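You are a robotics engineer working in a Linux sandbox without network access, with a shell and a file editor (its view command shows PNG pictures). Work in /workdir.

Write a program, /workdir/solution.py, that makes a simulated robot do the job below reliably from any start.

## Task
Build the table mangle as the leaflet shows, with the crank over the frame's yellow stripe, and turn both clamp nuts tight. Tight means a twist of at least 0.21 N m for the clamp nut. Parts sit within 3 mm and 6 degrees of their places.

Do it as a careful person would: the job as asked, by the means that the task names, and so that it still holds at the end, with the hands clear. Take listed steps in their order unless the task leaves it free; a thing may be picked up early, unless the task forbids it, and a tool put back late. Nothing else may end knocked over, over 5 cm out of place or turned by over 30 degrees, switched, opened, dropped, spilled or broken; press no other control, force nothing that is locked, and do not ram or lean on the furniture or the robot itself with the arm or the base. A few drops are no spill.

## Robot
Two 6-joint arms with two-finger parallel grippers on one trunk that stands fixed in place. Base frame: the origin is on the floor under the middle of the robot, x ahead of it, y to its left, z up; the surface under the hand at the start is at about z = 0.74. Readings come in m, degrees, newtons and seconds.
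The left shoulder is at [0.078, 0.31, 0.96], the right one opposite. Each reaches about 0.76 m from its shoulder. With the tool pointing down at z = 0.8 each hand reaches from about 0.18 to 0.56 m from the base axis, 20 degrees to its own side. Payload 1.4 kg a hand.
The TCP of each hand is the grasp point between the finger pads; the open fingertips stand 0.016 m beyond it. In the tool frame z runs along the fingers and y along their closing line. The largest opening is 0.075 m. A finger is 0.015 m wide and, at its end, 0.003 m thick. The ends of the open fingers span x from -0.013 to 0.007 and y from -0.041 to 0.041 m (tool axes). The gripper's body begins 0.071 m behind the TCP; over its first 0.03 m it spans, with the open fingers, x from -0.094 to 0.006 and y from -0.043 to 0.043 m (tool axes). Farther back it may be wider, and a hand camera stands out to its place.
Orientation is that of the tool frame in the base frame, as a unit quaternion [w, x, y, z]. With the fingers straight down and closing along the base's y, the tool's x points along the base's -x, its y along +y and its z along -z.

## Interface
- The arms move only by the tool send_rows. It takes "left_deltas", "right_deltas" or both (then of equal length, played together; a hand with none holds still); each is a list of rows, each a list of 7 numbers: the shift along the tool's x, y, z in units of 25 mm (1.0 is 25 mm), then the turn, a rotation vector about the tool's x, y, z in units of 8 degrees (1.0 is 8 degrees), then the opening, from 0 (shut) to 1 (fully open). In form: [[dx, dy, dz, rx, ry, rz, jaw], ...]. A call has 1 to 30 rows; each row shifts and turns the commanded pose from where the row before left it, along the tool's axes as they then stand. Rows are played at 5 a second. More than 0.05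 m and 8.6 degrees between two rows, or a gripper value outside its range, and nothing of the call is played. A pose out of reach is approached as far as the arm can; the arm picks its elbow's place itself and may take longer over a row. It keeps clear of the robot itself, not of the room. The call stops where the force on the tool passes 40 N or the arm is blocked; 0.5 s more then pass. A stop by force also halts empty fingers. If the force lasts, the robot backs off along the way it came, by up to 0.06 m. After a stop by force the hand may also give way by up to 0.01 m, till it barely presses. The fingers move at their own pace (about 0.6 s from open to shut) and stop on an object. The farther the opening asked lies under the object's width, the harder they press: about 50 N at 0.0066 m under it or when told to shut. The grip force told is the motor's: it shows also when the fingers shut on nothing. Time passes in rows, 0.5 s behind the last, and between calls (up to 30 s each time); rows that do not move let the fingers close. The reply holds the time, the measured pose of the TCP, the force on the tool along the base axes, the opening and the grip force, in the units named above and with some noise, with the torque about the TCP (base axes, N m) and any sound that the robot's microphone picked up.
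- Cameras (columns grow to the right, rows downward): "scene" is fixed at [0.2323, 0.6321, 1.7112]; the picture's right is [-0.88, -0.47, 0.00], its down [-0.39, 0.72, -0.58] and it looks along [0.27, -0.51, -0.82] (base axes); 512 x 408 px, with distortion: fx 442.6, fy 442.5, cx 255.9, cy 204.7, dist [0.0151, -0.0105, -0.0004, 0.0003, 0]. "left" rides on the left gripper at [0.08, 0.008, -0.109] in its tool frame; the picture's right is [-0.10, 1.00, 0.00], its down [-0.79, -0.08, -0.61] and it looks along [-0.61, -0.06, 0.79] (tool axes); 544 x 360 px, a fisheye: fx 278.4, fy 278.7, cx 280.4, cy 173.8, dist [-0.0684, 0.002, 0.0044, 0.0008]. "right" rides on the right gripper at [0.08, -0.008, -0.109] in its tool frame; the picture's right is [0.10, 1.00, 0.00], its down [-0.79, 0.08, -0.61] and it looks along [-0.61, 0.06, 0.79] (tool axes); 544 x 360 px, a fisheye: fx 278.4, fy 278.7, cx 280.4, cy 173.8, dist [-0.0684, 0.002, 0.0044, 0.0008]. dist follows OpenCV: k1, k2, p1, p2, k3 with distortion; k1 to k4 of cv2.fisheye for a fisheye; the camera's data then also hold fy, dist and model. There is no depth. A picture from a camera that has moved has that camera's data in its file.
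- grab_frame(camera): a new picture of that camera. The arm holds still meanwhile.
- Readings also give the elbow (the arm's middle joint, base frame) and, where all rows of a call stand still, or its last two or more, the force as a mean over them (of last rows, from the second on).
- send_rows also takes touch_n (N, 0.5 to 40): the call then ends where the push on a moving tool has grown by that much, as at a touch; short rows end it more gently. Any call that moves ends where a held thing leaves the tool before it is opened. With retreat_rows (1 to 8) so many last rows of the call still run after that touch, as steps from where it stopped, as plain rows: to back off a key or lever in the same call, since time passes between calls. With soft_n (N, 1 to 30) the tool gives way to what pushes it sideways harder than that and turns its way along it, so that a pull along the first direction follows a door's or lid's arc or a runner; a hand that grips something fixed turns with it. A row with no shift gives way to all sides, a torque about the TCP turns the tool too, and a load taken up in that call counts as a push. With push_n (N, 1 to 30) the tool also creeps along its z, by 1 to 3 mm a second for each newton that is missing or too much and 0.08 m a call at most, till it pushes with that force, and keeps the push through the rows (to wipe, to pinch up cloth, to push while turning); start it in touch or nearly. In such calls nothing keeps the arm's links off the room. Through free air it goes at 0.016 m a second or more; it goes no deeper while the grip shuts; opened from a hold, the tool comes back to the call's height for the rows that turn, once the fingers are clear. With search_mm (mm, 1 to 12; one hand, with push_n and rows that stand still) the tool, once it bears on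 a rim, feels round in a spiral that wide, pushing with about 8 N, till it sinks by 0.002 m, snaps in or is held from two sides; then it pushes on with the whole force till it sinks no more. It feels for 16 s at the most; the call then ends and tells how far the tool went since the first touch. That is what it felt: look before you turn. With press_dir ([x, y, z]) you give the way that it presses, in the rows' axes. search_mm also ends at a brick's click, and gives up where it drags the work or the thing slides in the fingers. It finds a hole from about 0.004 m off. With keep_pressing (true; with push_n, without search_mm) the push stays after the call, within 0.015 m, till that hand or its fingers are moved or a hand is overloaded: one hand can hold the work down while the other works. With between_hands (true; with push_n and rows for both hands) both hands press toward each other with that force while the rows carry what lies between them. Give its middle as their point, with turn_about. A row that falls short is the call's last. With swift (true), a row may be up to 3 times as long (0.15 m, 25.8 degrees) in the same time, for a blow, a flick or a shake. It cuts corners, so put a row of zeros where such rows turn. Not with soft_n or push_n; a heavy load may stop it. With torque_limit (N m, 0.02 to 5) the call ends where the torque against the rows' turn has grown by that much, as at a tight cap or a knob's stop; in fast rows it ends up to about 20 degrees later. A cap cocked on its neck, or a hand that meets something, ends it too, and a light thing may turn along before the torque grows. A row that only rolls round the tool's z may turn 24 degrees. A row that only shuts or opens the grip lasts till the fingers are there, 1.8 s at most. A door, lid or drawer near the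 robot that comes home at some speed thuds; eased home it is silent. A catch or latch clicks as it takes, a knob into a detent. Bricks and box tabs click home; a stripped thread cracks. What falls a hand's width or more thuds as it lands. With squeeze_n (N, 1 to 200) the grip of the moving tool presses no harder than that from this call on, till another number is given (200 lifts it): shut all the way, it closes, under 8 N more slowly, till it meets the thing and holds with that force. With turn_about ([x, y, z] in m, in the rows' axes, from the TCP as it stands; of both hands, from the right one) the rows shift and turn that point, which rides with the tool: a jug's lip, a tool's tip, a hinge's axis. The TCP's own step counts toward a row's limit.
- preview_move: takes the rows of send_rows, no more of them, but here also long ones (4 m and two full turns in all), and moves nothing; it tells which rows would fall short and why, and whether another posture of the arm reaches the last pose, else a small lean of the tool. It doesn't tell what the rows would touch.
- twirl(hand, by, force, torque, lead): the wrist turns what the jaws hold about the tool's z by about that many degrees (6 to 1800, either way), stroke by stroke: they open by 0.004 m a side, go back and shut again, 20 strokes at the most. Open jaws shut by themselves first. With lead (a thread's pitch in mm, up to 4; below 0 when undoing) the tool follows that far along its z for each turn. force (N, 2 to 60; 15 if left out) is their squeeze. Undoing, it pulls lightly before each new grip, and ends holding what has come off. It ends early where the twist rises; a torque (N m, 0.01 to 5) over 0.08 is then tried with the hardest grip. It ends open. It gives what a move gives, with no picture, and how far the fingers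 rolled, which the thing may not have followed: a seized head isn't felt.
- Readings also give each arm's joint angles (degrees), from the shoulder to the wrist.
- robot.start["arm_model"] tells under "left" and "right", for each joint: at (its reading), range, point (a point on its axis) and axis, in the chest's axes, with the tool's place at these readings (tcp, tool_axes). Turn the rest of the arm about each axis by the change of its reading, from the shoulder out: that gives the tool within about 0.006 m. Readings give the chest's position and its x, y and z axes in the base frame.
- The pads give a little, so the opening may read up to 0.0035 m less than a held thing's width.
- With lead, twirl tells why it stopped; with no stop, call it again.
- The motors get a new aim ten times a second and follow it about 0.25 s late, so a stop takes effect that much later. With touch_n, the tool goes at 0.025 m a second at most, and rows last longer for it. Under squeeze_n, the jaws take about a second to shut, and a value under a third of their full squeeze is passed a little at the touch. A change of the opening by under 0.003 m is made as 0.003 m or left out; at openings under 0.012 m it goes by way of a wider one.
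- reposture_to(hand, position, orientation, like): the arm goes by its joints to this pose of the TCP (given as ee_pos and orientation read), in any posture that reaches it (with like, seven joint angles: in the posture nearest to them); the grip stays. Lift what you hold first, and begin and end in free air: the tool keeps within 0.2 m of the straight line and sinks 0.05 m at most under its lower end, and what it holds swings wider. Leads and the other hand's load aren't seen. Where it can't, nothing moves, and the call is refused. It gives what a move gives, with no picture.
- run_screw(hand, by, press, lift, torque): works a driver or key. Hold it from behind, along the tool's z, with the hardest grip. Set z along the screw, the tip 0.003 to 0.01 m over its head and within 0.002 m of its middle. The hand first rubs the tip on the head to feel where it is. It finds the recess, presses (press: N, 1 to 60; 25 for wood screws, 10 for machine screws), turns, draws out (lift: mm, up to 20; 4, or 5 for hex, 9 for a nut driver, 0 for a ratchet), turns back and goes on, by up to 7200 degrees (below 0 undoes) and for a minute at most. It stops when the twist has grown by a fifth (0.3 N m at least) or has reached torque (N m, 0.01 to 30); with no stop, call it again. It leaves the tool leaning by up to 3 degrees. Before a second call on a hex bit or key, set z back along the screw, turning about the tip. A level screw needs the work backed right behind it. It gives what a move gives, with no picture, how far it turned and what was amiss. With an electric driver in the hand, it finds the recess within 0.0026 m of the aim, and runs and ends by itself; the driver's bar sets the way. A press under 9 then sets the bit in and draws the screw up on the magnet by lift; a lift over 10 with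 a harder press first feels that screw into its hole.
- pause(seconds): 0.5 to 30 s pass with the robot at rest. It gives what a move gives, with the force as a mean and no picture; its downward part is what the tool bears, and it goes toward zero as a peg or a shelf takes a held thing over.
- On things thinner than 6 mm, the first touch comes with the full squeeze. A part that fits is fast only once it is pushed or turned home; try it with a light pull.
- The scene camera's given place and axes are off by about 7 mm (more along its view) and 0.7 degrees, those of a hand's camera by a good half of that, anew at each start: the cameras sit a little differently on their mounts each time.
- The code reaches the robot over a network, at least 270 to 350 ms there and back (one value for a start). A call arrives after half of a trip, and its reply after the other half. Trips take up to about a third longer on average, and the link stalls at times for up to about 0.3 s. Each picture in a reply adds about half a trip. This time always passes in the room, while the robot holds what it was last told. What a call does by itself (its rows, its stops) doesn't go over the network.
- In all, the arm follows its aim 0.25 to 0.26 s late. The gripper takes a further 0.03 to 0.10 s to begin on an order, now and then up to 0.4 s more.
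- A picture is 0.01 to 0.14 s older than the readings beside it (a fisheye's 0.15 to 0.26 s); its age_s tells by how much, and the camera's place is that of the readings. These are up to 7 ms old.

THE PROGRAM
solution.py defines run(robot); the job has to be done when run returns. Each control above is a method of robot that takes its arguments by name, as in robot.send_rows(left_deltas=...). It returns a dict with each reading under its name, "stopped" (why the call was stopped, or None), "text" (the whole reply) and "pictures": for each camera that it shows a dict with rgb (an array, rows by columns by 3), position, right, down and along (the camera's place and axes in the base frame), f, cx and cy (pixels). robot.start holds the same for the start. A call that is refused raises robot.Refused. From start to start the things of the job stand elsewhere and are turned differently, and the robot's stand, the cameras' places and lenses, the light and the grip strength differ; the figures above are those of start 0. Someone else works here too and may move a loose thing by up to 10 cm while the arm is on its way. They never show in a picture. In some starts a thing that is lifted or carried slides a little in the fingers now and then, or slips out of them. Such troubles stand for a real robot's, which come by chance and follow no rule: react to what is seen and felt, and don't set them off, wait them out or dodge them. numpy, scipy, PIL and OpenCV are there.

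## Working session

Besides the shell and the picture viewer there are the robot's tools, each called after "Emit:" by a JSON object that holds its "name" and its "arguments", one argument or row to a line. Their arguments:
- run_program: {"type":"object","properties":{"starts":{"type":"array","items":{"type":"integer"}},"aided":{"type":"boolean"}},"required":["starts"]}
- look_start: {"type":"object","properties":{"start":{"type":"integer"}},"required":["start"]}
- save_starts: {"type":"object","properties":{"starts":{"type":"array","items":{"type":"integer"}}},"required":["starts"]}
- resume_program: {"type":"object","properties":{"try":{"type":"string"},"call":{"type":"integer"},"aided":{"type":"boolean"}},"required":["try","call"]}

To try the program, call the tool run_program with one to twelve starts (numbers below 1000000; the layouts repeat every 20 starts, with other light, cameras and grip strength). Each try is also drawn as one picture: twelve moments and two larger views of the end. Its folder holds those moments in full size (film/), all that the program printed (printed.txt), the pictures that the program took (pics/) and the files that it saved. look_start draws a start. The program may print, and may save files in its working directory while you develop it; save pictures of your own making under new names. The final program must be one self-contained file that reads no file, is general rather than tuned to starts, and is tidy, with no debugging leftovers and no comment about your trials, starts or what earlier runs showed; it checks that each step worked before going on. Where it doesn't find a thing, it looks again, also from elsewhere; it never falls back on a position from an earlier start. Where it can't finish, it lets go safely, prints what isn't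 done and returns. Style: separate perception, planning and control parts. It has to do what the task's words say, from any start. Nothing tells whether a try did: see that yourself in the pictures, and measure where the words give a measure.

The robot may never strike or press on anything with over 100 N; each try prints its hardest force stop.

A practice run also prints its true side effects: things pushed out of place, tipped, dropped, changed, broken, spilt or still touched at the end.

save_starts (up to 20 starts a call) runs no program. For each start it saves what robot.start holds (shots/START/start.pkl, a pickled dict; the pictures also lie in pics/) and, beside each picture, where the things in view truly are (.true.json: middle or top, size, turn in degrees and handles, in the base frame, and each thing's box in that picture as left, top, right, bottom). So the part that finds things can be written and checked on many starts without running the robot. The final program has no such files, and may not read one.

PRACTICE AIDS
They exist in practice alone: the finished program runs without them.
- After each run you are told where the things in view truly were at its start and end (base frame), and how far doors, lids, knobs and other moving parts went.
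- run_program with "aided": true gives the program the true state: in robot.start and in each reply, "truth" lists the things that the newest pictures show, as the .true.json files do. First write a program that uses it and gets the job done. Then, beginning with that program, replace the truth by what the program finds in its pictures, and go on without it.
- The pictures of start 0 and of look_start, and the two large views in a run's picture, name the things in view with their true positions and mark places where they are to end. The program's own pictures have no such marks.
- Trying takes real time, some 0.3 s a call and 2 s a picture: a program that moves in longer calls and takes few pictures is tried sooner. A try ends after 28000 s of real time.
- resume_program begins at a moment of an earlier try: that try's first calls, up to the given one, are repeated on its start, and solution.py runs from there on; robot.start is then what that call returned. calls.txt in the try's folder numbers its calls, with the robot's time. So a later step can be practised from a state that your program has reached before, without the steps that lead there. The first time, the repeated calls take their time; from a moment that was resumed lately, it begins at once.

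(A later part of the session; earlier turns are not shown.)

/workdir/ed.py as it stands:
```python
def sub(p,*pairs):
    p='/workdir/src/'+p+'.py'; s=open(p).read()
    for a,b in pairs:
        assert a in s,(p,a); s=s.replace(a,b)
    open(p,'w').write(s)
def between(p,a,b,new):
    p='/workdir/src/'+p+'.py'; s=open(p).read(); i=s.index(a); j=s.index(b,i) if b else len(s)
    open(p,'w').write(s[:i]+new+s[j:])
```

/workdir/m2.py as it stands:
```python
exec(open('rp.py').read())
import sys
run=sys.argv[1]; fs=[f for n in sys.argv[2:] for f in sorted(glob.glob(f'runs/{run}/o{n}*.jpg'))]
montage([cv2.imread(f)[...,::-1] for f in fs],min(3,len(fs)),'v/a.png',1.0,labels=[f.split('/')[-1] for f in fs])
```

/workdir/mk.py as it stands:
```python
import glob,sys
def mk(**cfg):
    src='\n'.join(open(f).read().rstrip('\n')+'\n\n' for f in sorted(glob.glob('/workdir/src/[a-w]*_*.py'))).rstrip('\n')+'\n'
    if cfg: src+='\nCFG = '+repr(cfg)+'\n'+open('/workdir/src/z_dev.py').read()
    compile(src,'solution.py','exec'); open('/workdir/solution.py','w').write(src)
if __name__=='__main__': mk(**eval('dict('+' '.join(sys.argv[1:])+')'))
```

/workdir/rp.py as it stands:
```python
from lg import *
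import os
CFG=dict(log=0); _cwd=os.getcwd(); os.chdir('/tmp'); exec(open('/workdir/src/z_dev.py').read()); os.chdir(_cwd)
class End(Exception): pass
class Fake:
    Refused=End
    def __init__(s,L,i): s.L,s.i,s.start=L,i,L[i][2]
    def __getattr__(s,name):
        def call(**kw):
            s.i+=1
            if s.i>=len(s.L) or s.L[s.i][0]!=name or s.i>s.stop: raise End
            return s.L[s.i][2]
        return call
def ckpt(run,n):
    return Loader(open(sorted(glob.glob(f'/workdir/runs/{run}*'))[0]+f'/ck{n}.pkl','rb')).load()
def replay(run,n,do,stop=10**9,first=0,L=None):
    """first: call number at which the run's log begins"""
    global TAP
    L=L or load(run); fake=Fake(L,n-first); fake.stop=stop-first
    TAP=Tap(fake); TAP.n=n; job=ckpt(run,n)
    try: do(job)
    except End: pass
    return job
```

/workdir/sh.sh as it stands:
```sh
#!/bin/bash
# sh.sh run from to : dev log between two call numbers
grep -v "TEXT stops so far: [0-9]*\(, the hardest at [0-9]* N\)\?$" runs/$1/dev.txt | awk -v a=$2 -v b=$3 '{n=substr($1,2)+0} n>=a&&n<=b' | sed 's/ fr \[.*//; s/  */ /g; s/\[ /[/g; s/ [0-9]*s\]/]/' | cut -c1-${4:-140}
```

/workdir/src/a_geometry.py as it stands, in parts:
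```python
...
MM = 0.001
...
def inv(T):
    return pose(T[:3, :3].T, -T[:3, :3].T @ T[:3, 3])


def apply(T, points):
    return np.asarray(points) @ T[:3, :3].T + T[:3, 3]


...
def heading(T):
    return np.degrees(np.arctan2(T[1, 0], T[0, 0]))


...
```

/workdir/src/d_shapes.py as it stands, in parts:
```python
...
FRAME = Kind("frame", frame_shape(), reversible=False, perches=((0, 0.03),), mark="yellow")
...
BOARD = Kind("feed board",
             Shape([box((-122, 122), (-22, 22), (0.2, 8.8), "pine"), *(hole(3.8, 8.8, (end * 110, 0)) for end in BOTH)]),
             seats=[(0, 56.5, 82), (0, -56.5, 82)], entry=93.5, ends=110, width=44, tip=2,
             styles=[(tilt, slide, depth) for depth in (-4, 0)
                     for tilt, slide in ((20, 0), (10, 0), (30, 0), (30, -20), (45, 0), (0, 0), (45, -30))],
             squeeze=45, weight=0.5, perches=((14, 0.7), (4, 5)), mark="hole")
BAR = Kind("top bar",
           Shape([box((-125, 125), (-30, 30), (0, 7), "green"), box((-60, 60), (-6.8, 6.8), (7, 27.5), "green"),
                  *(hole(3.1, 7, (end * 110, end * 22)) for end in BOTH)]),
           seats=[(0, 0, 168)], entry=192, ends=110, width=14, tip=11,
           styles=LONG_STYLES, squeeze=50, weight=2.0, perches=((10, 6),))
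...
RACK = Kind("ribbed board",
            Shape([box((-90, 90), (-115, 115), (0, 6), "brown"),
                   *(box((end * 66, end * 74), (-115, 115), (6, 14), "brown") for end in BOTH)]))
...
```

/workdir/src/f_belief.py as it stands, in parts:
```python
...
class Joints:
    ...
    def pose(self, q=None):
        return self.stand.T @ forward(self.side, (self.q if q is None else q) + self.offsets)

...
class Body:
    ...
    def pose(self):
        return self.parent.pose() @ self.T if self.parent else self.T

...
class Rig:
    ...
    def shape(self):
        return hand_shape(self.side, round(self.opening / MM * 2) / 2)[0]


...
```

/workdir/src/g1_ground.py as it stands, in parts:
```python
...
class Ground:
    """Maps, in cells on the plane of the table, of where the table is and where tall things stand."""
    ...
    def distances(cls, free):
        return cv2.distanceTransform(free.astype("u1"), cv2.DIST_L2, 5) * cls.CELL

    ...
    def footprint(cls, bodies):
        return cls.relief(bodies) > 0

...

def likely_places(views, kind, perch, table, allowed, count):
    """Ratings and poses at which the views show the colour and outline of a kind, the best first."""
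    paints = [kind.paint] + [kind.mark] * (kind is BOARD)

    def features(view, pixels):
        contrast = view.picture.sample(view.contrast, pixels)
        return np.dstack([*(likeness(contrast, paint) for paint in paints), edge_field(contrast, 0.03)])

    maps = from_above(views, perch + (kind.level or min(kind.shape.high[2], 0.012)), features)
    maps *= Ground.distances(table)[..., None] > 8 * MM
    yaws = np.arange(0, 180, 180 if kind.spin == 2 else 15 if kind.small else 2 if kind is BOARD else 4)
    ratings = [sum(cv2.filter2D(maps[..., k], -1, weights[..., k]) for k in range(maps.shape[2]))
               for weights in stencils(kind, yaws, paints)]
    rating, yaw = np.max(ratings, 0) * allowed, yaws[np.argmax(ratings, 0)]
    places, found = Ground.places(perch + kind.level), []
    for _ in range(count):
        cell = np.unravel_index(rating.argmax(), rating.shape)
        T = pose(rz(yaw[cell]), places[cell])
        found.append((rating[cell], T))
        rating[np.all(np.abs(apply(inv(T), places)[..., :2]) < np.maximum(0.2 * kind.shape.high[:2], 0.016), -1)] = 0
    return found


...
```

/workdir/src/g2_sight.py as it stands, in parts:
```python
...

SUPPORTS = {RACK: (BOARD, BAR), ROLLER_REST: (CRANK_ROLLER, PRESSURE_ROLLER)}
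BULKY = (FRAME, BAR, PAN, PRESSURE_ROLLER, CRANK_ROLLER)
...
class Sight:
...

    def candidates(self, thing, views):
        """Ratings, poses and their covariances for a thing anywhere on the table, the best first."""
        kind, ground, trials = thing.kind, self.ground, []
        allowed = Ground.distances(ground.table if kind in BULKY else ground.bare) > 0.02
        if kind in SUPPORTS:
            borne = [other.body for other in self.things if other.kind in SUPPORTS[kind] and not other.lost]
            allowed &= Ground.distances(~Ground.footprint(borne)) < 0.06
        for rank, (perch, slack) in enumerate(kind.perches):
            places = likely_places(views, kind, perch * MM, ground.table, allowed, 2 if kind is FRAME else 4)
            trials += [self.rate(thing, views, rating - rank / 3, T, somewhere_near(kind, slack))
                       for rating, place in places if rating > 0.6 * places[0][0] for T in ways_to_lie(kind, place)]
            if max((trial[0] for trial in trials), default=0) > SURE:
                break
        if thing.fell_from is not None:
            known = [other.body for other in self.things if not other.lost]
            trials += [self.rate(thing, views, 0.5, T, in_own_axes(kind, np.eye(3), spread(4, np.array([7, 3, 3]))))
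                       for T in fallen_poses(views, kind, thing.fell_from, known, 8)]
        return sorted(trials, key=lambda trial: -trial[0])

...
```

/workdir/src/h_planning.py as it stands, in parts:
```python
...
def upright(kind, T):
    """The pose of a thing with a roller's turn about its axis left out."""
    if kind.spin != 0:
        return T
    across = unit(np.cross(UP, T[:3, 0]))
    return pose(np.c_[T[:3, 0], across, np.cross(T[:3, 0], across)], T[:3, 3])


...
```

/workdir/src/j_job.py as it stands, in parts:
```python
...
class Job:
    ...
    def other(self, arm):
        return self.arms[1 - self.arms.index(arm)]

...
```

```bash
cd /workdir; cat > e1.py <<'E'
from ed import *
sub('g1_ground',
('''def likely_places(views, kind, perch, table, allowed, count):''','''def likely_places(views, kind, perch, table, allowed, yaws, count):'''),
('''    yaws = np.arange(0, 180, 180 if kind.spin == 2 else 15 if kind.small else 2 if kind is BOARD else 4)
''',''))
sub('g2_sight',
('SUPPORTS = {RACK: (BOARD, BAR),','SUPPORTS = {RACK: (BOARD,),'),
('''    def candidates(self, thing, views):
        """Ratings, poses and their covariances for a thing anywhere on the table, the best first."""
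        kind, ground, trials = thing.kind, self.ground, []
        allowed = Ground.distances(ground.table if kind in BULKY else ground.bare) > 0.02
        if kind in SUPPORTS:
            borne = [other.body for other in self.things if other.kind in SUPPORTS[kind] and not other.lost]
            allowed &= Ground.distances(~Ground.footprint(borne)) < 0.06
        for rank, (perch, slack) in enumerate(kind.perches):
            places = likely_places(views, kind, perch * MM, ground.table, allowed, 2 if kind is FRAME else 4)
''','''    def scope(self, kind):
        """The cells and yaws at which to seek a kind. A support lies square under what it bears."""
        allowed = Ground.distances(self.ground.table if kind in BULKY else self.ground.bare) > 0.02
        if kind not in SUPPORTS:
            return allowed, np.arange(0, 180, 180 if kind.spin == 2 else 15 if kind.small else 2 if kind is BOARD else 4)
        borne = [upright(thing.kind, thing.pose()) for thing in self.things if thing.kind in SUPPORTS[kind] and not thing.lost]
        strips = [np.all(np.abs(apply(inv(T), Ground.places(0))[..., :2]) < (0.012, kind.shape.high[1] - 0.02), -1)
                  for T in borne]
        return allowed & np.any(strips, 0), np.array([heading(T) for T in borne] or [0])

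    def candidates(self, thing, views):
        """Ratings, poses and their covariances for a thing anywhere on the table, the best first."""
        kind, scope, trials = thing.kind, self.scope(thing.kind), []
        for rank, (perch, slack) in enumerate(kind.perches):
            places = likely_places(views, kind, perch * MM, self.ground.table, *scope, 2 if kind is FRAME else 4)
'''))
E
python e1.py; python mk.py "do='print(job.build())'" >/dev/null; cat k1.py; cat sv.py; python sv.py 039; ls sv | tr '\n' ' '
```

```text
exec(open('o1.py').read().split("if __name__")[0])
import time
say=lambda *a:None; CFG["list"]=os.environ.get("LIST")
for name in sys.argv[1:]:
    QUIET[0]=True; job,pics,L=survey(name); t0=time.time(); s=job.sight
    s.take_stock(pics)
    print(name,'|'.join(s.report),f'{time.time()-t0:.0f}s',flush=True)
    g=s.ground; im=np.dstack([g.table*120,(g.tall_distance==0)*255,Ground.footprint([t.body for t in s.things if not t.lost])*255]).astype('u1')[::-1,::-1]
    cv2.imwrite(f'v/g_{name}.png',im)
"""extract the first survey of runs into small files"""
from lg import *
import os,sys
os.makedirs('sv',exist_ok=True)
for d in sorted(glob.glob(f'runs/{sys.argv[1]}_*')):
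    f=open(d+'/log.pkl','rb'); L=[]
    import re
    n=int(re.search(r'\[(\d+) \d+s\] (=====|SETBACK|end, cpu)',open(d+'/dev.txt').read()).group(1))
    for i in range(n+1): L.append(pickle.load(f))
    pickle.dump(L,open('sv/'+d[5:]+'.pkl','wb')); print(d,n,end='; ')
runs/039_start32 26; runs/039_start34 26; runs/039_start35 26; runs/039_start36 26; runs/039_start38 31; runs/039_start39 26; runs/039_start43 24; runs/039_start48 26; 026_start0.pkl 026_start1.pkl 026_start2.pkl 026_start5.pkl 026_start6.pkl 026_start7.pkl 032_start0.pkl 032_start1.pkl 032_start10.pkl 032_start2.pkl 032_start3.pkl 032_start4.pkl 032_start6.pkl 032_start7.pkl 032_start8.pkl 032_start9.pkl 034_start11.pkl 034_start13.pkl 034_start15.pkl 034_start17.pkl 034_start2.pkl 034_start7.pkl 035_start15.pkl 035_start18.pkl 035_start19.pkl 035_start21.pkl 035_start23.pkl 035_start28.pkl 035_start29.pkl 035_start31.pkl 039_start32.pkl 039_start34.pkl 039_start35.pkl 039_start36.pkl 039_start38.pkl 039_start39.pkl 039_start43.pkl 039_start48.pkl 
```

```bash
cd /workdir; (python k1.py 039_start39 039_start32 039_start35 > /tmp/a.txt &  python k1.py 035_start21 039_start38 039_start43 > /tmp/b.txt; wait); cat /tmp/a.txt /tmp/b.txt | awk -F'|' '{print substr($1,1,12), $(NF-1), "|", $NF}'; grep -ho "[a-z]* [^|]*\(BAD\|LOST\)" /tmp/a.txt /tmp/b.txt
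```

```text
039_start39  ribbe 0.85/0.23? 2,-0 | rolle 0.68/? 2,0 53s
039_start32  ribbe 0.99/0.49 2,0 | rolle 0.48/? 24,-0 BAD 55s
039_start35  ribbe 0.87/0.53 1,-0 | rolle 0.65/0.17? 2,0 56s
035_start21  ribbe 0.80/0.40? 1,-0 | rolle 0.72/? 3,0 65s
039_start38  ribbe 0.87/0.30 3,-0 | rolle 0.70/? 2,0 60s
039_start43  ribbe 0.86/0.37 1,0 | rolle 0.95/ 2,0 45s
rolle 0.48/? 24,-0 BAD
```

```bash
cd /workdir; ./sh.sh 039_start48 108 220 135 | grep -v "spot . frame\|turn_to\|offset\|align" | head -90
```

```text
[109] jaws left 41.9 F 0.0 right 41.9 F 0.0
[113] check_frame
[116] ===== fit_part drip pan
[116] take drip pan left (6, -8, 0) cost 6.8
[119] spot l drip pan True sc 0.43 n 351 su 5.5 mo [-6.7 -2.1 3.3 -0.2 0.7 0. ] / sc 0.52 n 348 su 2.0 mo [-9.9 -2. 1.1 -0.2 0.4 0. ] e
[119] SETBACK a drip pan has moved
[119] ===== fit_part drip pan
[119] ===== carry drip pan left (15, 0, 0) cost 1.9
[119] take drip pan left (15, 0, 0) cost 1.9
[121] spot l drip pan True sc 0.55 n 294 su 2.0 err [10. 4. 0.7]
[124] jaws left 53.3 F 16.1
[126] spot l drip pan True sc 0.56 n 266 su 1.9 err [11. 2.9 2.6]
[126] set_down left left (15, 0, 0) cost 1.9
[128] spot l drip pan True sc 0.61 n 265 su 0.5 err [7.9 9.9 1.1]
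[129] let_go left
[131] jaws left 57.5 F 0.0
[133] spot l drip pan True sc 0.66 n 293 su 0.6 err [8.4 9.3 0.1]
[133] take drip pan left (0, -15, 0) cost 0.7
[135] spot l drip pan True sc 0.64 n 377 su 2.8 err [7.4 8.7 0.3]
[137] jaws left 53.3 F 17.2
[139] spot l drip pan False sc 0.10 n 277 su 1.8 / sc 0.30 n 276 su 1.0 mo [-0.7 -0.8 3.6 -0.8 2.6 -0.4] err [7.6 8.1 -0.1]
[139] SETBACK a drip pan has shifted in the fingers
[139] put_aside left
[139] set_down left left (0, -15, 0) cost 0.3
[141] spot l drip pan True sc 0.30 n 274 su 1.9 / sc 0.16 n 290 su 1.2 err [7. 7.6 1.6]
[142] let_go left
[144] jaws left 57.3 F 0.1
[146] spot l drip pan True sc 0.61 n 415 su 0.5 err [7.2 9.2 0.2]
[146] ===== fit_part drip pan
[146] take drip pan left (0, -15, 0) cost 4.7
[148] spot l drip pan True sc 0.59 n 380 su 1.3 err [7.3 9.1 0.1]
[151] jaws left 53.2 F 16.1
[153] spot l drip pan False sc 0.14 n 281 su 2.0 / sc 0.11 n 274 su 0.9 err [7.5 7.5 0.1]
[153] SETBACK a drip pan has shifted in the fingers
[153] put_aside left
[153] set_down left left (0, -15, 0) cost 0.3
[155] spot l drip pan False sc 0.08 n 284 su 1.9 / sc 0.20 n 298 su 1.1 mo [-2.9 -0.8 3.1 -1. 2.7 -0.5] err [7.4 7.8 0.2]
[156] let_go left
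[158] jaws left 57.2 F 0.1
[160] spot l drip pan True sc 0.54 n 415 su 0.7 / sc 0.59 n 413 su 0.6 mo [-1.2 -0.8 -0.5 -0.2 -0.2 0. ] err [6.9 9.9 -0.3]
[160] ===== fit_part drip pan
[160] take drip pan left (6, -8, 0) cost 5.9
[162] spot l drip pan True sc 0.63 n 341 su 1.7 err [7. 9.7 -0.2]
[164] jaws left 53.3 F 17.0
[166] spot l drip pan True sc 0.61 n 281 su 1.9 err [7.8 9.3 1.5]
[166] lay_in left left (6, -8, 0) cost 5.9
[171] spot l drip pan True sc 0.46 n 278 su 0.5 / sc 0.54 n 275 su 2.0 mo [7.3 1.1 3.5 0. 0.2 -0. ] err [5. -9.2 -2.9]
[173] rest [1.4 -1.4 -0.6] [0.5 -1.4 0.3]
[174] lean [2. -1.8 31.5] [(array([8.1, 1.7, 35. ]), 0, 27)]
[175] lean [-14.1 -0.7 29.9] [(array([-1., 1., 33.]), 0, 27)]
[176] lean [-4.5 -2.7 30.5] [(array([1.1, 2. , 34. ]), 0, 27)]
[178] lean [-9.2 3.2 32.5] [(array([1.1, 4. , 36. ]), 1, 28)]
[179] lean [-8.7 3.9 32.6] [(array([1.1, 4. , 36. ]), 1, 28)]
[180] lean [-8.1 4.8 32.1] [(array([1.1, 4. , 36. ]), 1, 28)]
[180] SETBACK the drip pan doesn't come up to its rim
[180] put_aside left
[180] set_down left left (6, -8, 0) cost 0.2
[183] spot l drip pan True sc 0.54 n 273 su 6.7 mo [0. -0.1 -0.4 0.2 -2.1 -0.1] / sc 0.52 n 272 su 2.2 err [1.5 4.6 4.7]
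[184] let_go left
[186] jaws left 57.2 F 0.0
[188] spot l drip pan True sc 0.57 n 343 su 2.2 err [6.1 7.5 0.6]
[188] ===== fit_part drip pan
[188] take drip pan left (0, -15, 0) cost 8.7
[190] spot l drip pan True sc 0.62 n 377 su 2.6 err [5.5 7.4 0.5]
[192] jaws left 53.0 F 17.4
[194] spot l drip pan True sc 0.36 n 271 su 1.9 / sc 0.13 n 287 su 0.6 err [4.9 6.8 1.3]
[194] lay_in left left (0, -15, 0) cost 8.7
[199] spot l drip pan True sc 0.37 n 272 su 0.6 / sc 0.65 n 256 su 1.0 mo [-0.1 1. 3.8 1.8 -2.2 0.6] err [1.9 -7.7 0.5]
[201] rest [1.2 -0.6 3.1] [1.2 -0.6 4.1]
[202] lean [4.1 -1.6 35.3] [(array([8. , -0.3, 36. ]), 1, 30)]
[203] lean [-11.6 -1.4 33.1] [(array([-1.1, -3. , 33. ]), 1, 29)]
[204] lean [-3. -2.8 33.1] [(array([1., -1., 33.]), 0, 30)]
[206] lean [-9.5 5.2 34.5] [(array([-0.9, 3. , 35. ]), 1, 30)]
[207] lean [-9. 6.4 34.3] [(array([-0.9, 3. , 35. ]), 1, 30)]
[208] lean [-8.7 6.9 34.3] [(array([-0.9, 3. , 35. ]), 1, 30)]
[210] jaws left 74.7 F 0.0
[212] spot l drip pan True sc 0.58 n 565 su 4.4 mo [0.4 -4.9 2.7 0.7 -0. 0.9] / sc 0.60 n 562 su 1.4 err [2. -0.1 0.7]
[214] spot l drip pan True sc 0.57 n 443 su 3.3 mo [-0.5 -3.4 1.9 0.5 -0.1 1.2] err [0.9 -0.3 -0.9]
[216] spot l drip pan True sc 0.50 n 176 su 3.3 mo [0.2 -3.5 2.7 -0.3 -0. 0.9] / sc 0.68 n 148 su 1.8 mo [2. -4.5 3.7 -4.1 1.1 0.7] err
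[216] spot l drip pan True sc 0.50 n 176 su 3.3 mo [0.2 -3.5 2.7 -0.3 -0. 0.9] / sc 0.68 n 148 su 1.8 mo [2. -4.5 3.7 -4.1 1.1 0.7] err
[216] SETBACK a drip pan doesn't sit in its place
[216] ===== fit_part drip pan
[216] take drip pan right (34, 62, 0) cost 13.9
```

```bash
cd /workdir; python m2.py 039_start48 119_pan 126_pan 133_pan 139_pan 171_pan 212_pan; ./sh.sh 039_start48 0 30 400 | grep stock
```

```text
[26] stock frame 1.01/0.76 2,2 | top 1.37/0.71 1,0 | drip 1.14/0.44 6,0 | press 1.18/0.38 3,3 | crank 1.08/0.77 3,4 | rubbe 1.19/1.14,0.27 1,1 | rubbe 1.13/0.34,0.27 0,1 | clamp 1.14/1.10 1,1 | clamp 1.10/ 0,1 | feed 1.75/1.42,0.48 0,0 | feed 1.43/ 0,-0 | beari 0.88/0.87 3,1 | beari 0.89/ 1,1 | ribbe 0.85/0.64 0,-0 | rolle 0.67/0.42? 4,0
```

View /workdir/v/a.png

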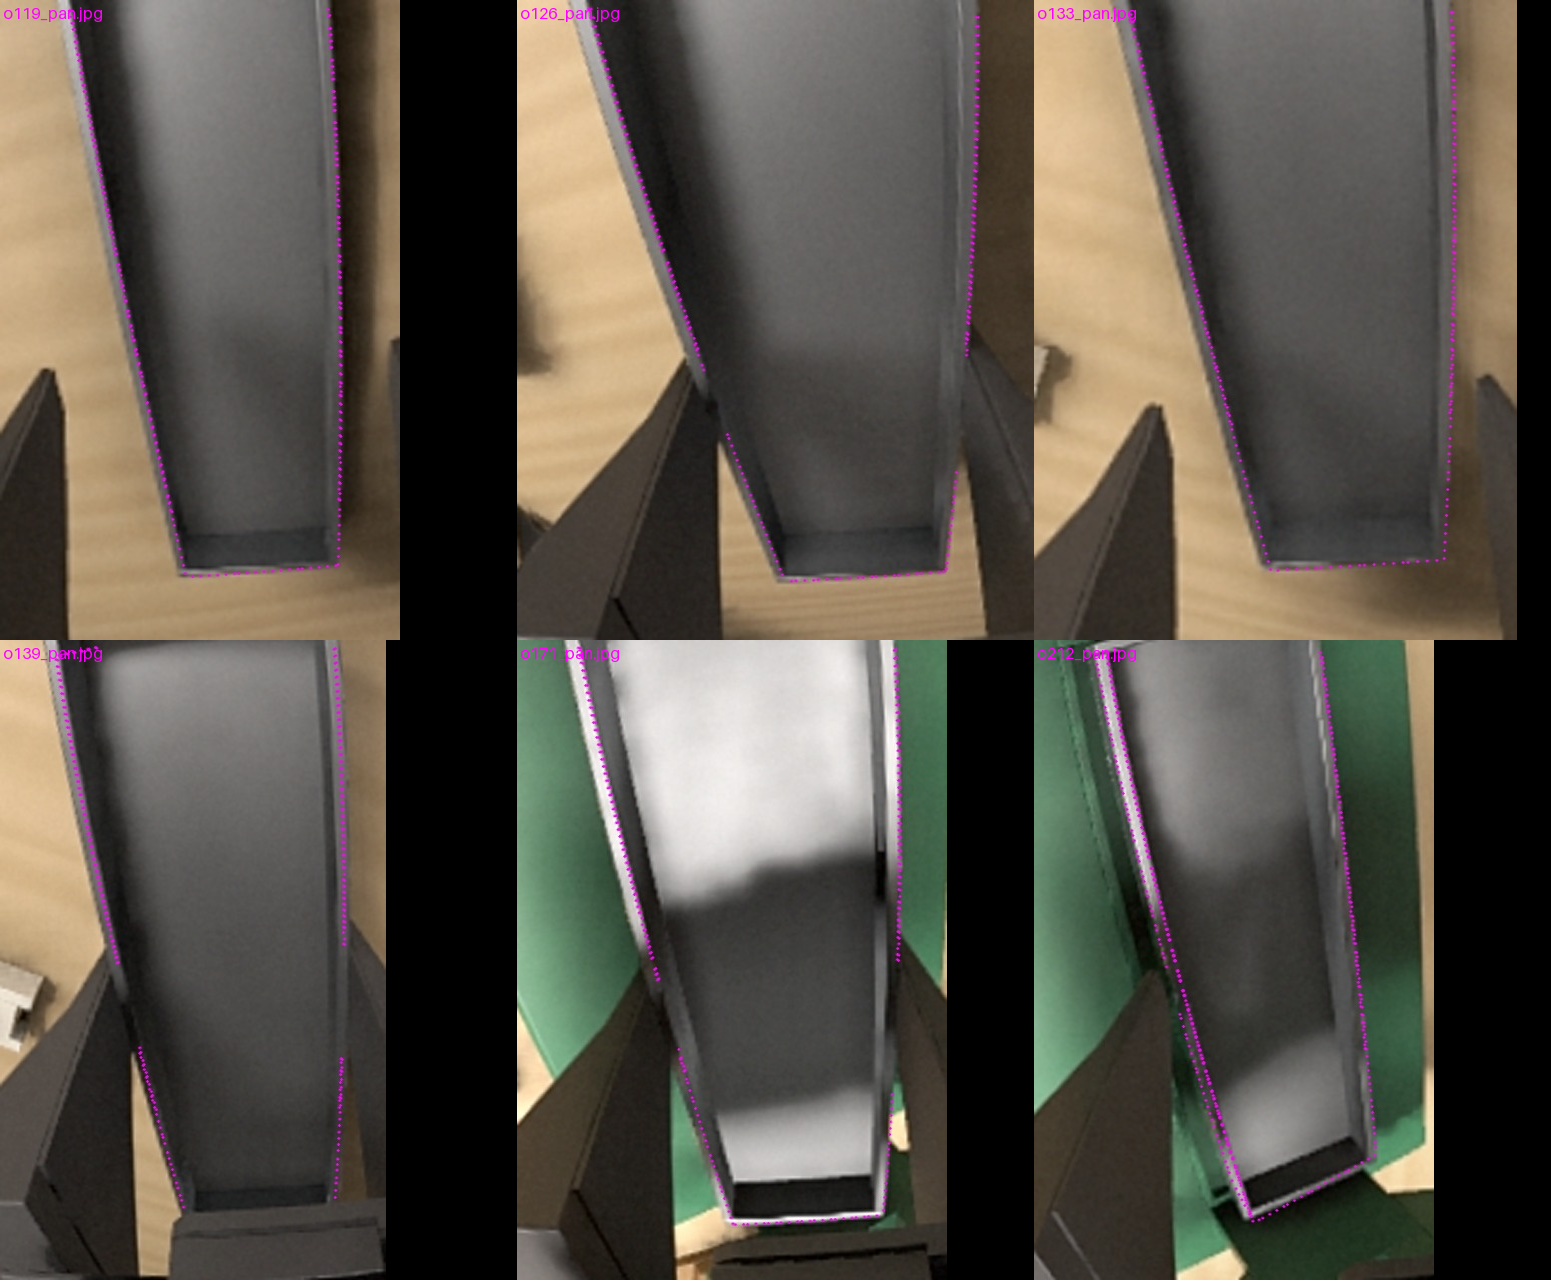

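```bash
cd /workdir; cat src/c_solids.py src/e_vision.py
```

```text
# ======================================================================================
# Shapes: every thing is a union of convex solids
# ======================================================================================

PAINTS = {
    "table": (214, 172, 116), "green": (42, 108, 64), "yellow": (232, 196, 44),
    "steel": (150, 145, 140), "brass": (170, 112, 30), "cream": (232, 220, 184),
    "grey": (108, 110, 112), "zinc": (104, 106, 104), "pine": (224, 176, 112),
    "white": (226, 218, 200), "red": (170, 30, 26), "black": (46, 44, 44),
    "brown": (140, 92, 54), "handle": (168, 84, 44), "hole": (40, 32, 22),
    "tin": (170, 152, 112), "finger": (48, 46, 44), "bulk": (48, 46, 44),
}
PAINT = {name: i for i, name in enumerate(PAINTS)}


class Solid:
    """The convex hull of some points (mm). The edges of "bulk" are too rough to be looked for."""

    def __init__(self, points, paint):
        self.points = np.asarray(points, float) * MM
        self.paint = PAINT[paint]
        hull = ConvexHull(self.points)
        planes = hull.equations
        first = np.unique(np.round(planes * [1, 1, 1, 10], 4) + 0.0, axis=0, return_index=True)[1]
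        self.planes = planes[first]
        self.edges = []
        for face, (corners, others) in enumerate(zip(hull.simplices, hull.neighbors)):
            for k, other in enumerate(others):
                if other > face and planes[face, :3] @ planes[other, :3] < 0.9995:
                    ends = self.points[np.delete(corners, k)]
                    self.edges.append((*ends, planes[face, :3], planes[other, :3]))


def box(xs, ys, zs, paint):
    return Solid(list(itertools.product(xs, ys, zs)), paint)


def plate(xs, outline, paint):
    """A convex outline in y and z, drawn out along x."""
    return Solid([(x, y, z) for x in xs for y, z in outline], paint)


def rod(axis, ends, radii, paint, at=(0, 0), sides=16):
    """A round body along the axis (0, 1 or 2), whose other two coordinates are `at`."""
    turns = np.arange(sides) * 2 * np.pi / sides
    ring = (1 + (np.pi / sides) ** 2 / 6) * np.c_[np.cos(turns), np.sin(turns)]
    return Solid([np.insert(p, axis, end) for end, radius in zip(ends, np.ones(len(ends)) * radii)
                  for p in radius * ring + at], paint)


def hole(radius, height, at=(0, 0)):
    return rod(2, (height - 0.1, height + 0.1), radius, "hole", at)


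class Shape:
    """Solids in one frame, with points sampled along their edges."""

    def __init__(self, solids, spacing=1.5):
        self.solids = solids
        self.planes = np.vstack([s.planes for s in solids])
        self.starts = np.cumsum([0] + [len(s.planes) for s in solids[:-1]])
        self.paints = np.array([s.paint for s in solids])
        self.corners = np.vstack([s.points for s in solids])
        self.low, self.high = self.corners.min(0), self.corners.max(0)
        self.middle, self.radius = (self.low + self.high) / 2, np.linalg.norm(self.high - self.low) / 2
        rows = []
        for solid in solids:
            for a, b, left, right in solid.edges:
                length = np.linalg.norm(b - a)
                if length > 0.5 * MM:
                    count = int(np.ceil(length / (spacing * MM)))
                    along = a + (np.arange(count)[:, None] + 0.5) / count * (b - a)
                    rows.append(np.c_[along, np.tile([*(b - a) / count, *left, *right, solid.paint],
                                                     (count, 1))])
        self.points, self.steps, self.left, self.right, paint = np.split(np.vstack(rows), [3, 6, 9, 12], 1)
        self.sharp = paint[:, 0] != PAINT["bulk"]
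        self.rounded = np.sum(self.left * self.right, 1) > 0.82
        probes = np.vstack([self.corners, self.points])
        self.probes = probes[np.unique(np.round(probes / (4 * MM)), axis=0, return_index=True)[1]]

    def distance(self, points, most):
        """A lower bound of the distance to the nearest of the points, up to `most`."""
        near = points[np.all((points > self.low - most) & (points < self.high + most), 1)]
        beyond = self.planes[:, :3] @ near.T + self.planes[:, 3:]
        return np.maximum.reduceat(beyond, self.starts).min(initial=most)

    def cast(self, eye, rays):
        """Inverse depth (0 for a miss), paint and face normal that rays from the eye meet."""
        room = -(self.planes[:, :3] @ eye + self.planes[:, 3])
        room[np.abs(room) < 1e-7] = 1e-7
        nearness = (self.planes[:, :3] / room[:, None]).astype("f4") @ rays.T.astype("f4")
        best = np.zeros(len(rays), "f4")
        paint, face = np.zeros(len(rays), int), np.zeros(len(rays), int)
        for solid, start in zip(self.solids, self.starts):
            span = np.arange(start, start + len(solid.planes))
            front, back = span[room[span] < 0], span[room[span] > 0]
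            if len(front):
                enter = nearness[front].min(0)
                hit = np.flatnonzero((enter > best) & (enter > nearness[back].max(0)))
                best[hit], paint[hit] = enter[hit], solid.paint
                face[hit] = front[nearness[np.ix_(front, hit)].argmin(0)]
        return best, paint, self.planes[face, :3]


# ======================================================================================
# Perception: pictures, and fitting shapes to their edges
# ======================================================================================

TONE_AXES = np.array([[0.22, 0.22, 0.22], [1.3, -1.3, 0.0], [0.5, 0.5, -1.0]], "f4")


def tones(rgb):
    """Log brightness and two log colour ratios, so that shade hardly counts."""
    return np.log(np.asarray(rgb, "f4") + 14) @ TONE_AXES.T


PAINT_TONES = tones(list(PAINTS.values()))


class Picture:
    """A picture, its lens, and the pose T of its camera as far as that is known."""

    def __init__(self, data):
        self.rgb = np.asarray(data["rgb"], "f4")
        self.focus = np.array([data["f"], data.get("fy", data["f"])])
        self.centre = np.array([data["cx"], data["cy"]])
        self.dist = np.asarray(data.get("dist", np.zeros(5)), float)
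        self.fisheye = data.get("model") == "fisheye"
        axes = np.c_[data["right"], data["down"], data["along"]]
        self.T = pose(Rotation.from_matrix(axes).as_matrix(), data["position"])
        self.size = np.array(self.rgb.shape[1::-1])
        self.tone = tones(cv2.GaussianBlur(self.rgb, (0, 0), 0.7))
        self.own = []
        self.slope_maps = {}

    def project(self, X):
        """Pixels of points given in the camera's frame."""
        k = self.dist
        if self.fisheye:
            r = np.maximum(np.hypot(X[..., 0], X[..., 1]), 1e-9)
            t = np.minimum(np.arctan2(r, X[..., 2]), 1.6)
            s = t * t
            flat = X[..., :2] * (t * (1 + s * (k[0] + s * (k[1] + s * (k[2] + s * k[3])))) / r)[..., None]
        else:
            flat = X[..., :2] / np.maximum(X[..., 2:], 1e-3)
            x, y = flat[..., 0], flat[..., 1]
            s = np.minimum(x * x + y * y, 1.5)
            lean = np.stack([2 * k[2] * x * y + k[3] * (s + 2 * x * x),
                             k[2] * (s + 2 * y * y) + 2 * k[3] * x * y], -1)
            flat = flat * (1 + s * (k[0] + s * (k[1] + s * k[4])))[..., None] + lean
        return flat * self.focus + self.centre

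    def rays(self, pixels):
        """Unit rays through pixels, in the camera's frame."""
        flat = (np.asarray(pixels, float) - self.centre) / self.focus
        guess = flat
        for _ in range(4):
            if self.fisheye:
                t = np.linalg.norm(guess, axis=-1, keepdims=True)
                ray = np.concatenate([guess * np.sinc(t / np.pi), np.cos(t)], -1)
            else:
                ray = unit(np.concatenate([guess, np.ones_like(guess[..., :1])], -1))
            guess = guess + flat - (self.project(ray) - self.centre) / self.focus
        return ray

    def inside(self, pixels, margin=3):
        within = np.all((pixels > margin) & (pixels < self.size - 1 - margin), -1)
        if self.fisheye:
            within &= np.linalg.norm(pixels - self.centre, axis=-1) < 0.96 * self.focus[0] - margin
        return within

    def slopes(self, blur):
        """Slopes of tone along the rows and the columns, scaled so that blur doesn't lessen them."""
        if blur not in self.slope_maps:
            soft = cv2.GaussianBlur(self.tone, (0, 0), blur)
            self.slope_maps[blur] = [cv2.Sobel(soft, -1, dx, 1 - dx) * blur / 10 for dx in (1, 0)]
        return self.slope_maps[blur]

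    @staticmethod
    def sample(image, pixels):
        return cv2.remap(image, pixels.astype("f4"), None, cv2.INTER_LINEAR,
                         borderMode=cv2.BORDER_REPLICATE)


def cast(things, rays):
    """Inverse depth, paint and normal that rays meet among things (shape, pose in the camera)."""
    nearness = np.zeros(len(rays))
    paint, normal = np.full(len(rays), PAINT["table"]), np.zeros((len(rays), 3))
    for shape, T in things:
        middle = apply(T, shape.middle)
        reach = np.sqrt(max(middle @ middle - shape.radius ** 2, 0))
        near = np.flatnonzero(rays @ middle > (reach if reach else -1))
        if len(near):
            w, p, n = shape.cast(inv(T)[:3, 3], rays[near] @ T[:3, :3])
            closer = w > nearness[near]
            at = near[closer]
            nearness[at], paint[at], normal[at] = w[closer], p[closer], n[closer] @ T[:3, :3].T
    return nearness, paint, normal


class Outline:
    """The points on a shape's edges that a picture should show, and what lies on either side."""

    def __init__(self, picture, shape, T, others, every=3.0):
        X = apply(T, shape.points)
        facing = [np.sum((n @ T[:3, :3].T) * X, 1) < 0 for n in (shape.left, shape.right)]
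        shows = np.where(shape.rounded, facing[0] ^ facing[1], facing[0] | facing[1])
        index = np.flatnonzero(shows & shape.sharp)
        pixels = picture.project(X[index])
        step = picture.project(X[index] + shape.steps[index] @ T[:3, :3].T) - pixels
        length = np.linalg.norm(step, axis=1)
        run = np.floor(np.cumsum(np.minimum(length, every)) / every)
        keep = (np.diff(run, prepend=-1) > 0) & picture.inside(pixels)
        index, pixels = index[keep], pixels[keep]
        across = unit(step[keep])[:, ::-1] * [1, -1]
        depth = np.linalg.norm(X[index], axis=1)
        rays = np.vstack([unit(X[index]), picture.rays(np.vstack([pixels - across, pixels + across]))])
        near, paint, normal = (np.split(a, 3) for a in cast([(shape, T), *others], rays))
        same = paint[1] == paint[2]
        flush = same & (np.sum(normal[1] * normal[2], 1) > 0.9)
        dark = (paint[1] >= PAINT["finger"]) & (paint[2] >= PAINT["finger"])
        keep = (near[0] * (depth - 0.6 * MM) < 1) & ~flush & ~dark
        for other in (o for o in others if any(o is own for own in picture.own)):
            for side in (-4, 4):
                keep &= cast([other], picture.rays(pixels + side * across))[0] * depth < 1
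        self.points, self.pixels = shape.points[index[keep]], pixels[keep]
        self.across, self.crease = across[keep], same[keep]
        self.scale = picture.focus[0] * MM / depth[keep]
        self.outward = np.clip((near[1] - near[2]) * depth * 40, -1, 1)[keep]
        self.paints = np.c_[paint[1], paint[2]][keep]
        self.change = PAINT_TONES[self.paints[:, 1]] - PAINT_TONES[self.paints[:, 0]]
        telling = np.all(np.sort(self.paints) == (PAINT["pine"], PAINT["hole"]), axis=1)
        self.weight = np.where(self.crease, 0.3, np.where(telling, 4.0, 1.0))

    def __len__(self):
        return len(self.points)

    def strength(self, slope):
        """How much (0 to 1) slopes of tone, an array per point, look like the expected edges."""
        size = np.linalg.norm(self.change, axis=1)
        agreed = np.maximum(np.einsum("nkc,nc->nk", slope, unit(self.change)), 0)
        plain = np.linalg.norm(slope, axis=2)
        trust = np.clip(size / 0.25, 0, 0.85)[:, None]
        value = trust * agreed + (1 - trust) * plain
        return value ** 2 / (value ** 2 + (0.015 + 0.05 * np.minimum(size, 0.8))[:, None] ** 2), value

    def measure(self, picture, reach):
        """Offsets (px) and strengths of the likely edges across each point."""
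        offsets = np.arange(-reach - 1, reach + 1.01, 0.5)
        line = self.pixels[:, None] + offsets[:, None] * self.across[:, None]
        side = self.across[:, None, ::-1] * [1, -1]
        colour = sum(picture.sample(picture.rgb, line + k * side) for k in (-1.2, 0, 1.2)) / 3
        slope = gaussian_filter1d(colour, 1.3, axis=1, order=1, mode="nearest") * 2
        level = gaussian_filter1d(colour, 5.0, axis=1, mode="nearest") + 14
        strength, value = self.strength((slope / level) @ TONE_AXES.T)
        # Blur mixes light, not grey values, so an edge lies a little toward its bright side.
        value *= level.mean(2) * (gaussian_filter1d(colour.mean(2), 1.3, axis=1, mode="nearest") + 14) ** 0.6
        before, here, after = value[:, :-2], value[:, 1:-1], value[:, 2:]
        peak = (here > before) & (here >= after) & picture.inside(line[:, 1:-1], 1)
        fine = 0.25 * (before - after) / np.minimum(before - 2 * here + after, -1e-9)
        rank = np.argsort(-np.where(peak, strength[:, 1:-1], -1), axis=1)[:, :5]
        self.offsets = np.take_along_axis(offsets[1:-1] + np.clip(fine, -0.25, 0.25), rank, 1)
        self.found = np.take_along_axis(strength[:, 1:-1] * peak, rank, 1)

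    def match(self, picture, T, slack):
        """Misses (px) and weights of the best edge at each point, with the shape at T."""
        moved = np.sum((picture.project(apply(T, self.points)) - self.pixels) * self.across, 1)
        miss = self.offsets - moved[:, None]
        fit = self.found / (1 + (miss / np.hypot(slack, 0.25 * self.scale)[:, None]) ** 2) ** 2
        best = fit.argmax(1)[:, None]
        return np.take_along_axis(miss, best, 1)[:, 0], np.take_along_axis(fit, best, 1)[:, 0]

    def flow(self, picture, T):
        """How each point's pixel moves with a small motion of the shape: n x 2 x 6."""
        X = apply(T, self.points)
        by_shift = np.stack([picture.project(X + 1e-5 * axis) - picture.project(X)
                             for axis in T[:3, :3].T], -1) / 1e-5
        return np.concatenate([by_shift, np.cross(self.points[:, None], by_shift)], -1)

    def rate(self, picture, T, motions, blur):
        """How well the picture bears out each of many small motions of the shape."""
        turned = Rotation.from_rotvec(motions[:, 3:]).as_matrix()
        shifted = Rotation.from_rotvec(motions[:, 3:] / 2).apply(motions[:, :3])
        X = apply(T, np.tensordot(self.points, turned, (1, 2)) + shifted).astype("f4")
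        pixels = picture.project(X)
        slope = sum(picture.sample(image, pixels) * self.across[:, k, None, None].astype("f4")
                    for k, image in enumerate(picture.slopes(blur)))
        strength = np.where(picture.inside(pixels), self.strength(slope)[0], 0.15)
        return self.weight @ strength / self.weight.sum()


def rough_fit(picture, shape, T, cov, others):
    """Searches the poses that the covariance allows, from coarse to fine."""
    root = np.linalg.cholesky(cov + 1e-12 * np.eye(6))
    random = np.random.default_rng(0)
    outline = Outline(picture, shape, T, others, every=max(2.5, min(12, 12 * shape.radius / T[2, 3])))
    if len(outline) < 8:
        return np.zeros(6)
    flow = outline.flow(picture, T) @ root
    sizes, axes = np.linalg.eigh(np.einsum("nai,naj->ij", flow, flow) / len(flow))
    sizes = np.sqrt(np.maximum(sizes, 1e-9))
    best, width = np.zeros((1, 6)), 1.3 * sizes
    while width.max() > 1.5:
        blur = next((b for b in (1.2, 2.5) if np.prod(np.maximum(2 * width / b, 1)) < 1500), 5.0)
        count = int(np.clip(6 * np.prod(np.maximum(2 * width / blur, 1)), 100, 2000))
        tries = best[random.integers(len(best), size=count)]
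        tries = np.vstack([best, tries + random.normal(size=(count, 6)) * width / sizes * (width > 0.7)])
        rating = outline.rate(picture, T, tries @ (root @ axes).T, blur) - 0.004 * np.sum(tries ** 2, 1)
        best = tries[np.argsort(-rating)[:6]]
        width = np.minimum(width, min(width.max() / 2, 1.2 * blur))
    return root @ axes @ best[0]


class Fit:
    """A shape fitted to a picture: its pose T in the camera, the share `score` of its edges that
    are borne out, and the curvature and slope of their likelihood over small motions."""

    def __init__(self, picture, shape, T, cov, others):
        stiffness = np.linalg.inv(cov + 1e-12 * np.eye(6))
        self.motion = rough_fit(picture, shape, T, cov, others)
        self.score = self.count = self.surprise = 0
        for reach, slack in ((6, 2.5), (4, 1.4), (3, 0.9)):
            self.T = T @ screw(self.motion)
            outline = Outline(picture, shape, self.T, others, every=2.5)
            if len(outline) < 10:
                self.score = 0
                return
            outline.measure(picture, reach)
            J = np.einsum("na,nai->ni", outline.across, outline.flow(picture, self.T))
            for _ in range(4):
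                miss, weight = outline.match(picture, self.T, slack)
                self.score = weight @ outline.weight / outline.weight.sum()
                self.weigh(np.c_[J, outline.outward, outline.outward * outline.scale], miss,
                           weight * outline.weight / (0.25 + 0.25 * outline.scale ** 2))
                self.motion += np.linalg.solve(self.curvature + stiffness, self.slope - stiffness @ self.motion)
                before, self.T = self.T, T @ screw(self.motion)
        # Long edges fit wherever a part lies along them, so its ends have to be borne out as well.
        lengthwise = outline.weight * (J[:, 0] * MM / outline.scale) ** 2
        self.score = min(self.score, (2.5 * weight @ lengthwise + 1.5 * self.score) / (lengthwise.sum() + 1.5))
        self.T, self.outline, self.count = before, outline, outline.weight.sum()
        self.surprise = np.sqrt(self.motion @ stiffness @ self.motion)

    def weigh(self, J, miss, weight):
        """Sums up the edges; the outline may be a little swollen or shrunk, in pixels and in truth."""
        H, g = J.T @ (J * weight[:, None]), J.T @ (weight * miss)
        share = H[:6, 6:] @ np.linalg.inv(H[6:, 6:] + np.eye(2) / 0.2 ** 2)
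        self.curvature, self.slope = H[:6, :6] - share @ H[6:, :6], g[:6] - share @ g[6:]
```

```bash
cd /workdir; cat s9.py | head -30; cat lg.py | head -30; grep -m1 "===== fit_part drip" runs/03[59]_*/dev.txt | sed 's/runs.//; s/.dev.txt:.\([0-9]*\).*/ \1/' | tr '\n' ';'
```

```text
import sys,os,glob,pickle
RUN=sys.argv[1]; d='/workdir/runs/'+RUN
os.makedirs('/tmp/'+RUN,exist_ok=True); os.chdir('/tmp/'+RUN)
exec(open(d+'/solution.py').read()); CFG['log']=0
f=open(d+'/log.pkl','rb'); L=[]
while 1:
    try: L.append(pickle.load(f))
    except EOFError: break
class End(Exception): pass
class Fake:
    Refused=KeyError
    def __init__(s,i): s.i,s.start=i,L[i][2]
    def __getattr__(s,name):
        def call(**kw):
            s.i+=1
            if s.i>=len(L) or L[s.i][0]!=name: raise End
            return L[s.i][2]
        return call
orig_spot=Sight.spot
def spot(self,picture,thing,wider=None):
    r=orig_spot(self,picture,thing,wider)
    if r and not QUIET[0]:
        f=[f for f in LASTFIT if f.score==r][0]
        o=f.outline; J=np.einsum("na,nai->ni",o.across,o.flow(picture,f.T)); w=o.match(picture,f.T,.9)[1]; s=o.weight*(J[:,0]*MM/o.scale)**2
        cap=(2.5*w@s+.5*r)/(s.sum()+.5)
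        print('ROW',RUN[9:],TAP.n,thing.kind.name.replace(' ','_'),'held' if thing.parent and thing.parent is not self.frame else 'seat' if thing.parent else 'free',f'{r:.2f} {s.sum():.1f} {w@s/max(s.sum(),1e-9):.2f} {cap:.2f}')
    return r
Sight.spot=spot
n=int([l for l in open(d+'/dev.txt') if '===== fit_part' in l][0].split()[0][1:])
TAP=Tap(Fake(n)); TAP.n=n; job=Loader(open(f'{d}/ck{n}.pkl','rb')).load(); job.frame_placed=True
from lib import *
def load(run):
    run=sorted(glob.glob(f'/workdir/runs/{run}*'))[0]; f=open(run+'/log.pkl','rb'); L=[]
    while True:
        try: L.append(pickle.load(f))
        except EOFError: return L
def brief(L,a,b,sides=('left','right')):
    for i in range(a,min(b,len(L))):
        name,kw,r=L[i]
        if name=='grab_frame': print(i,'pic',kw['camera']); continue
        o={k:v for k,v in kw.items() if 'deltas' not in k}
        print(i,name[:4],[len(kw.get(s+'_deltas',[])) for s in SIDES],o or '',f"{r['time']:.0f}s",*[f"{s[0]} {(np.array(r[s+'_ee_pos'])*1e3).round(1)} F{np.array(r[s+'_ft_force']).round(0)} M{np.array(r[s+'_wrist_torque'])} g{r[s+'_finger_gap']*1e3:.1f}" for s in sides if s+'_deltas' in kw],r['stopped'] or '')
def mont(run,names,cols=3,out='v/a.png'):
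    run=sorted(glob.glob(f'/workdir/runs/{run}*'))[0]
    fs=[f for n in names for f in sorted(glob.glob(f'{run}/o{n}*'))]
    montage([np.array(Image.open(f)) for f in fs],cols,out,labels=[f.split('/')[-1] for f in fs])
def raw(L,idx,cols=2,s=1.3,out='v/a.png',gamma=.8):
    montage([(255*(np.array(list(L[i][2]['pictures'].values())[0]['rgb'])/255.)**gamma).astype('u1') for i in idx],cols,out,s,labels=idx)
def orders(L,side,a,b,T0):
    """nominal commanded pose after each call a..b-1 from T0"""
    out={}
    T=T0.copy()
    for i in range(a,b):
        for r in L[i][1].get(side+'_deltas',[]): T=T@pose(rot(np.radians(np.array(r[3:6])*8)),np.array(r[:3])*.025)
        out[i]=T.copy()
    return out
035_start15 145;035_start18 121;035_start19 129;035_start21 150;035_start23 127;035_start28 76;035_start29 79;035_start31 109;039_start32 117;039_start34 143;039_start35 146;039_start36 143;039_start38 125;039_start39 188;039_start43 117;039_start48 116;
```

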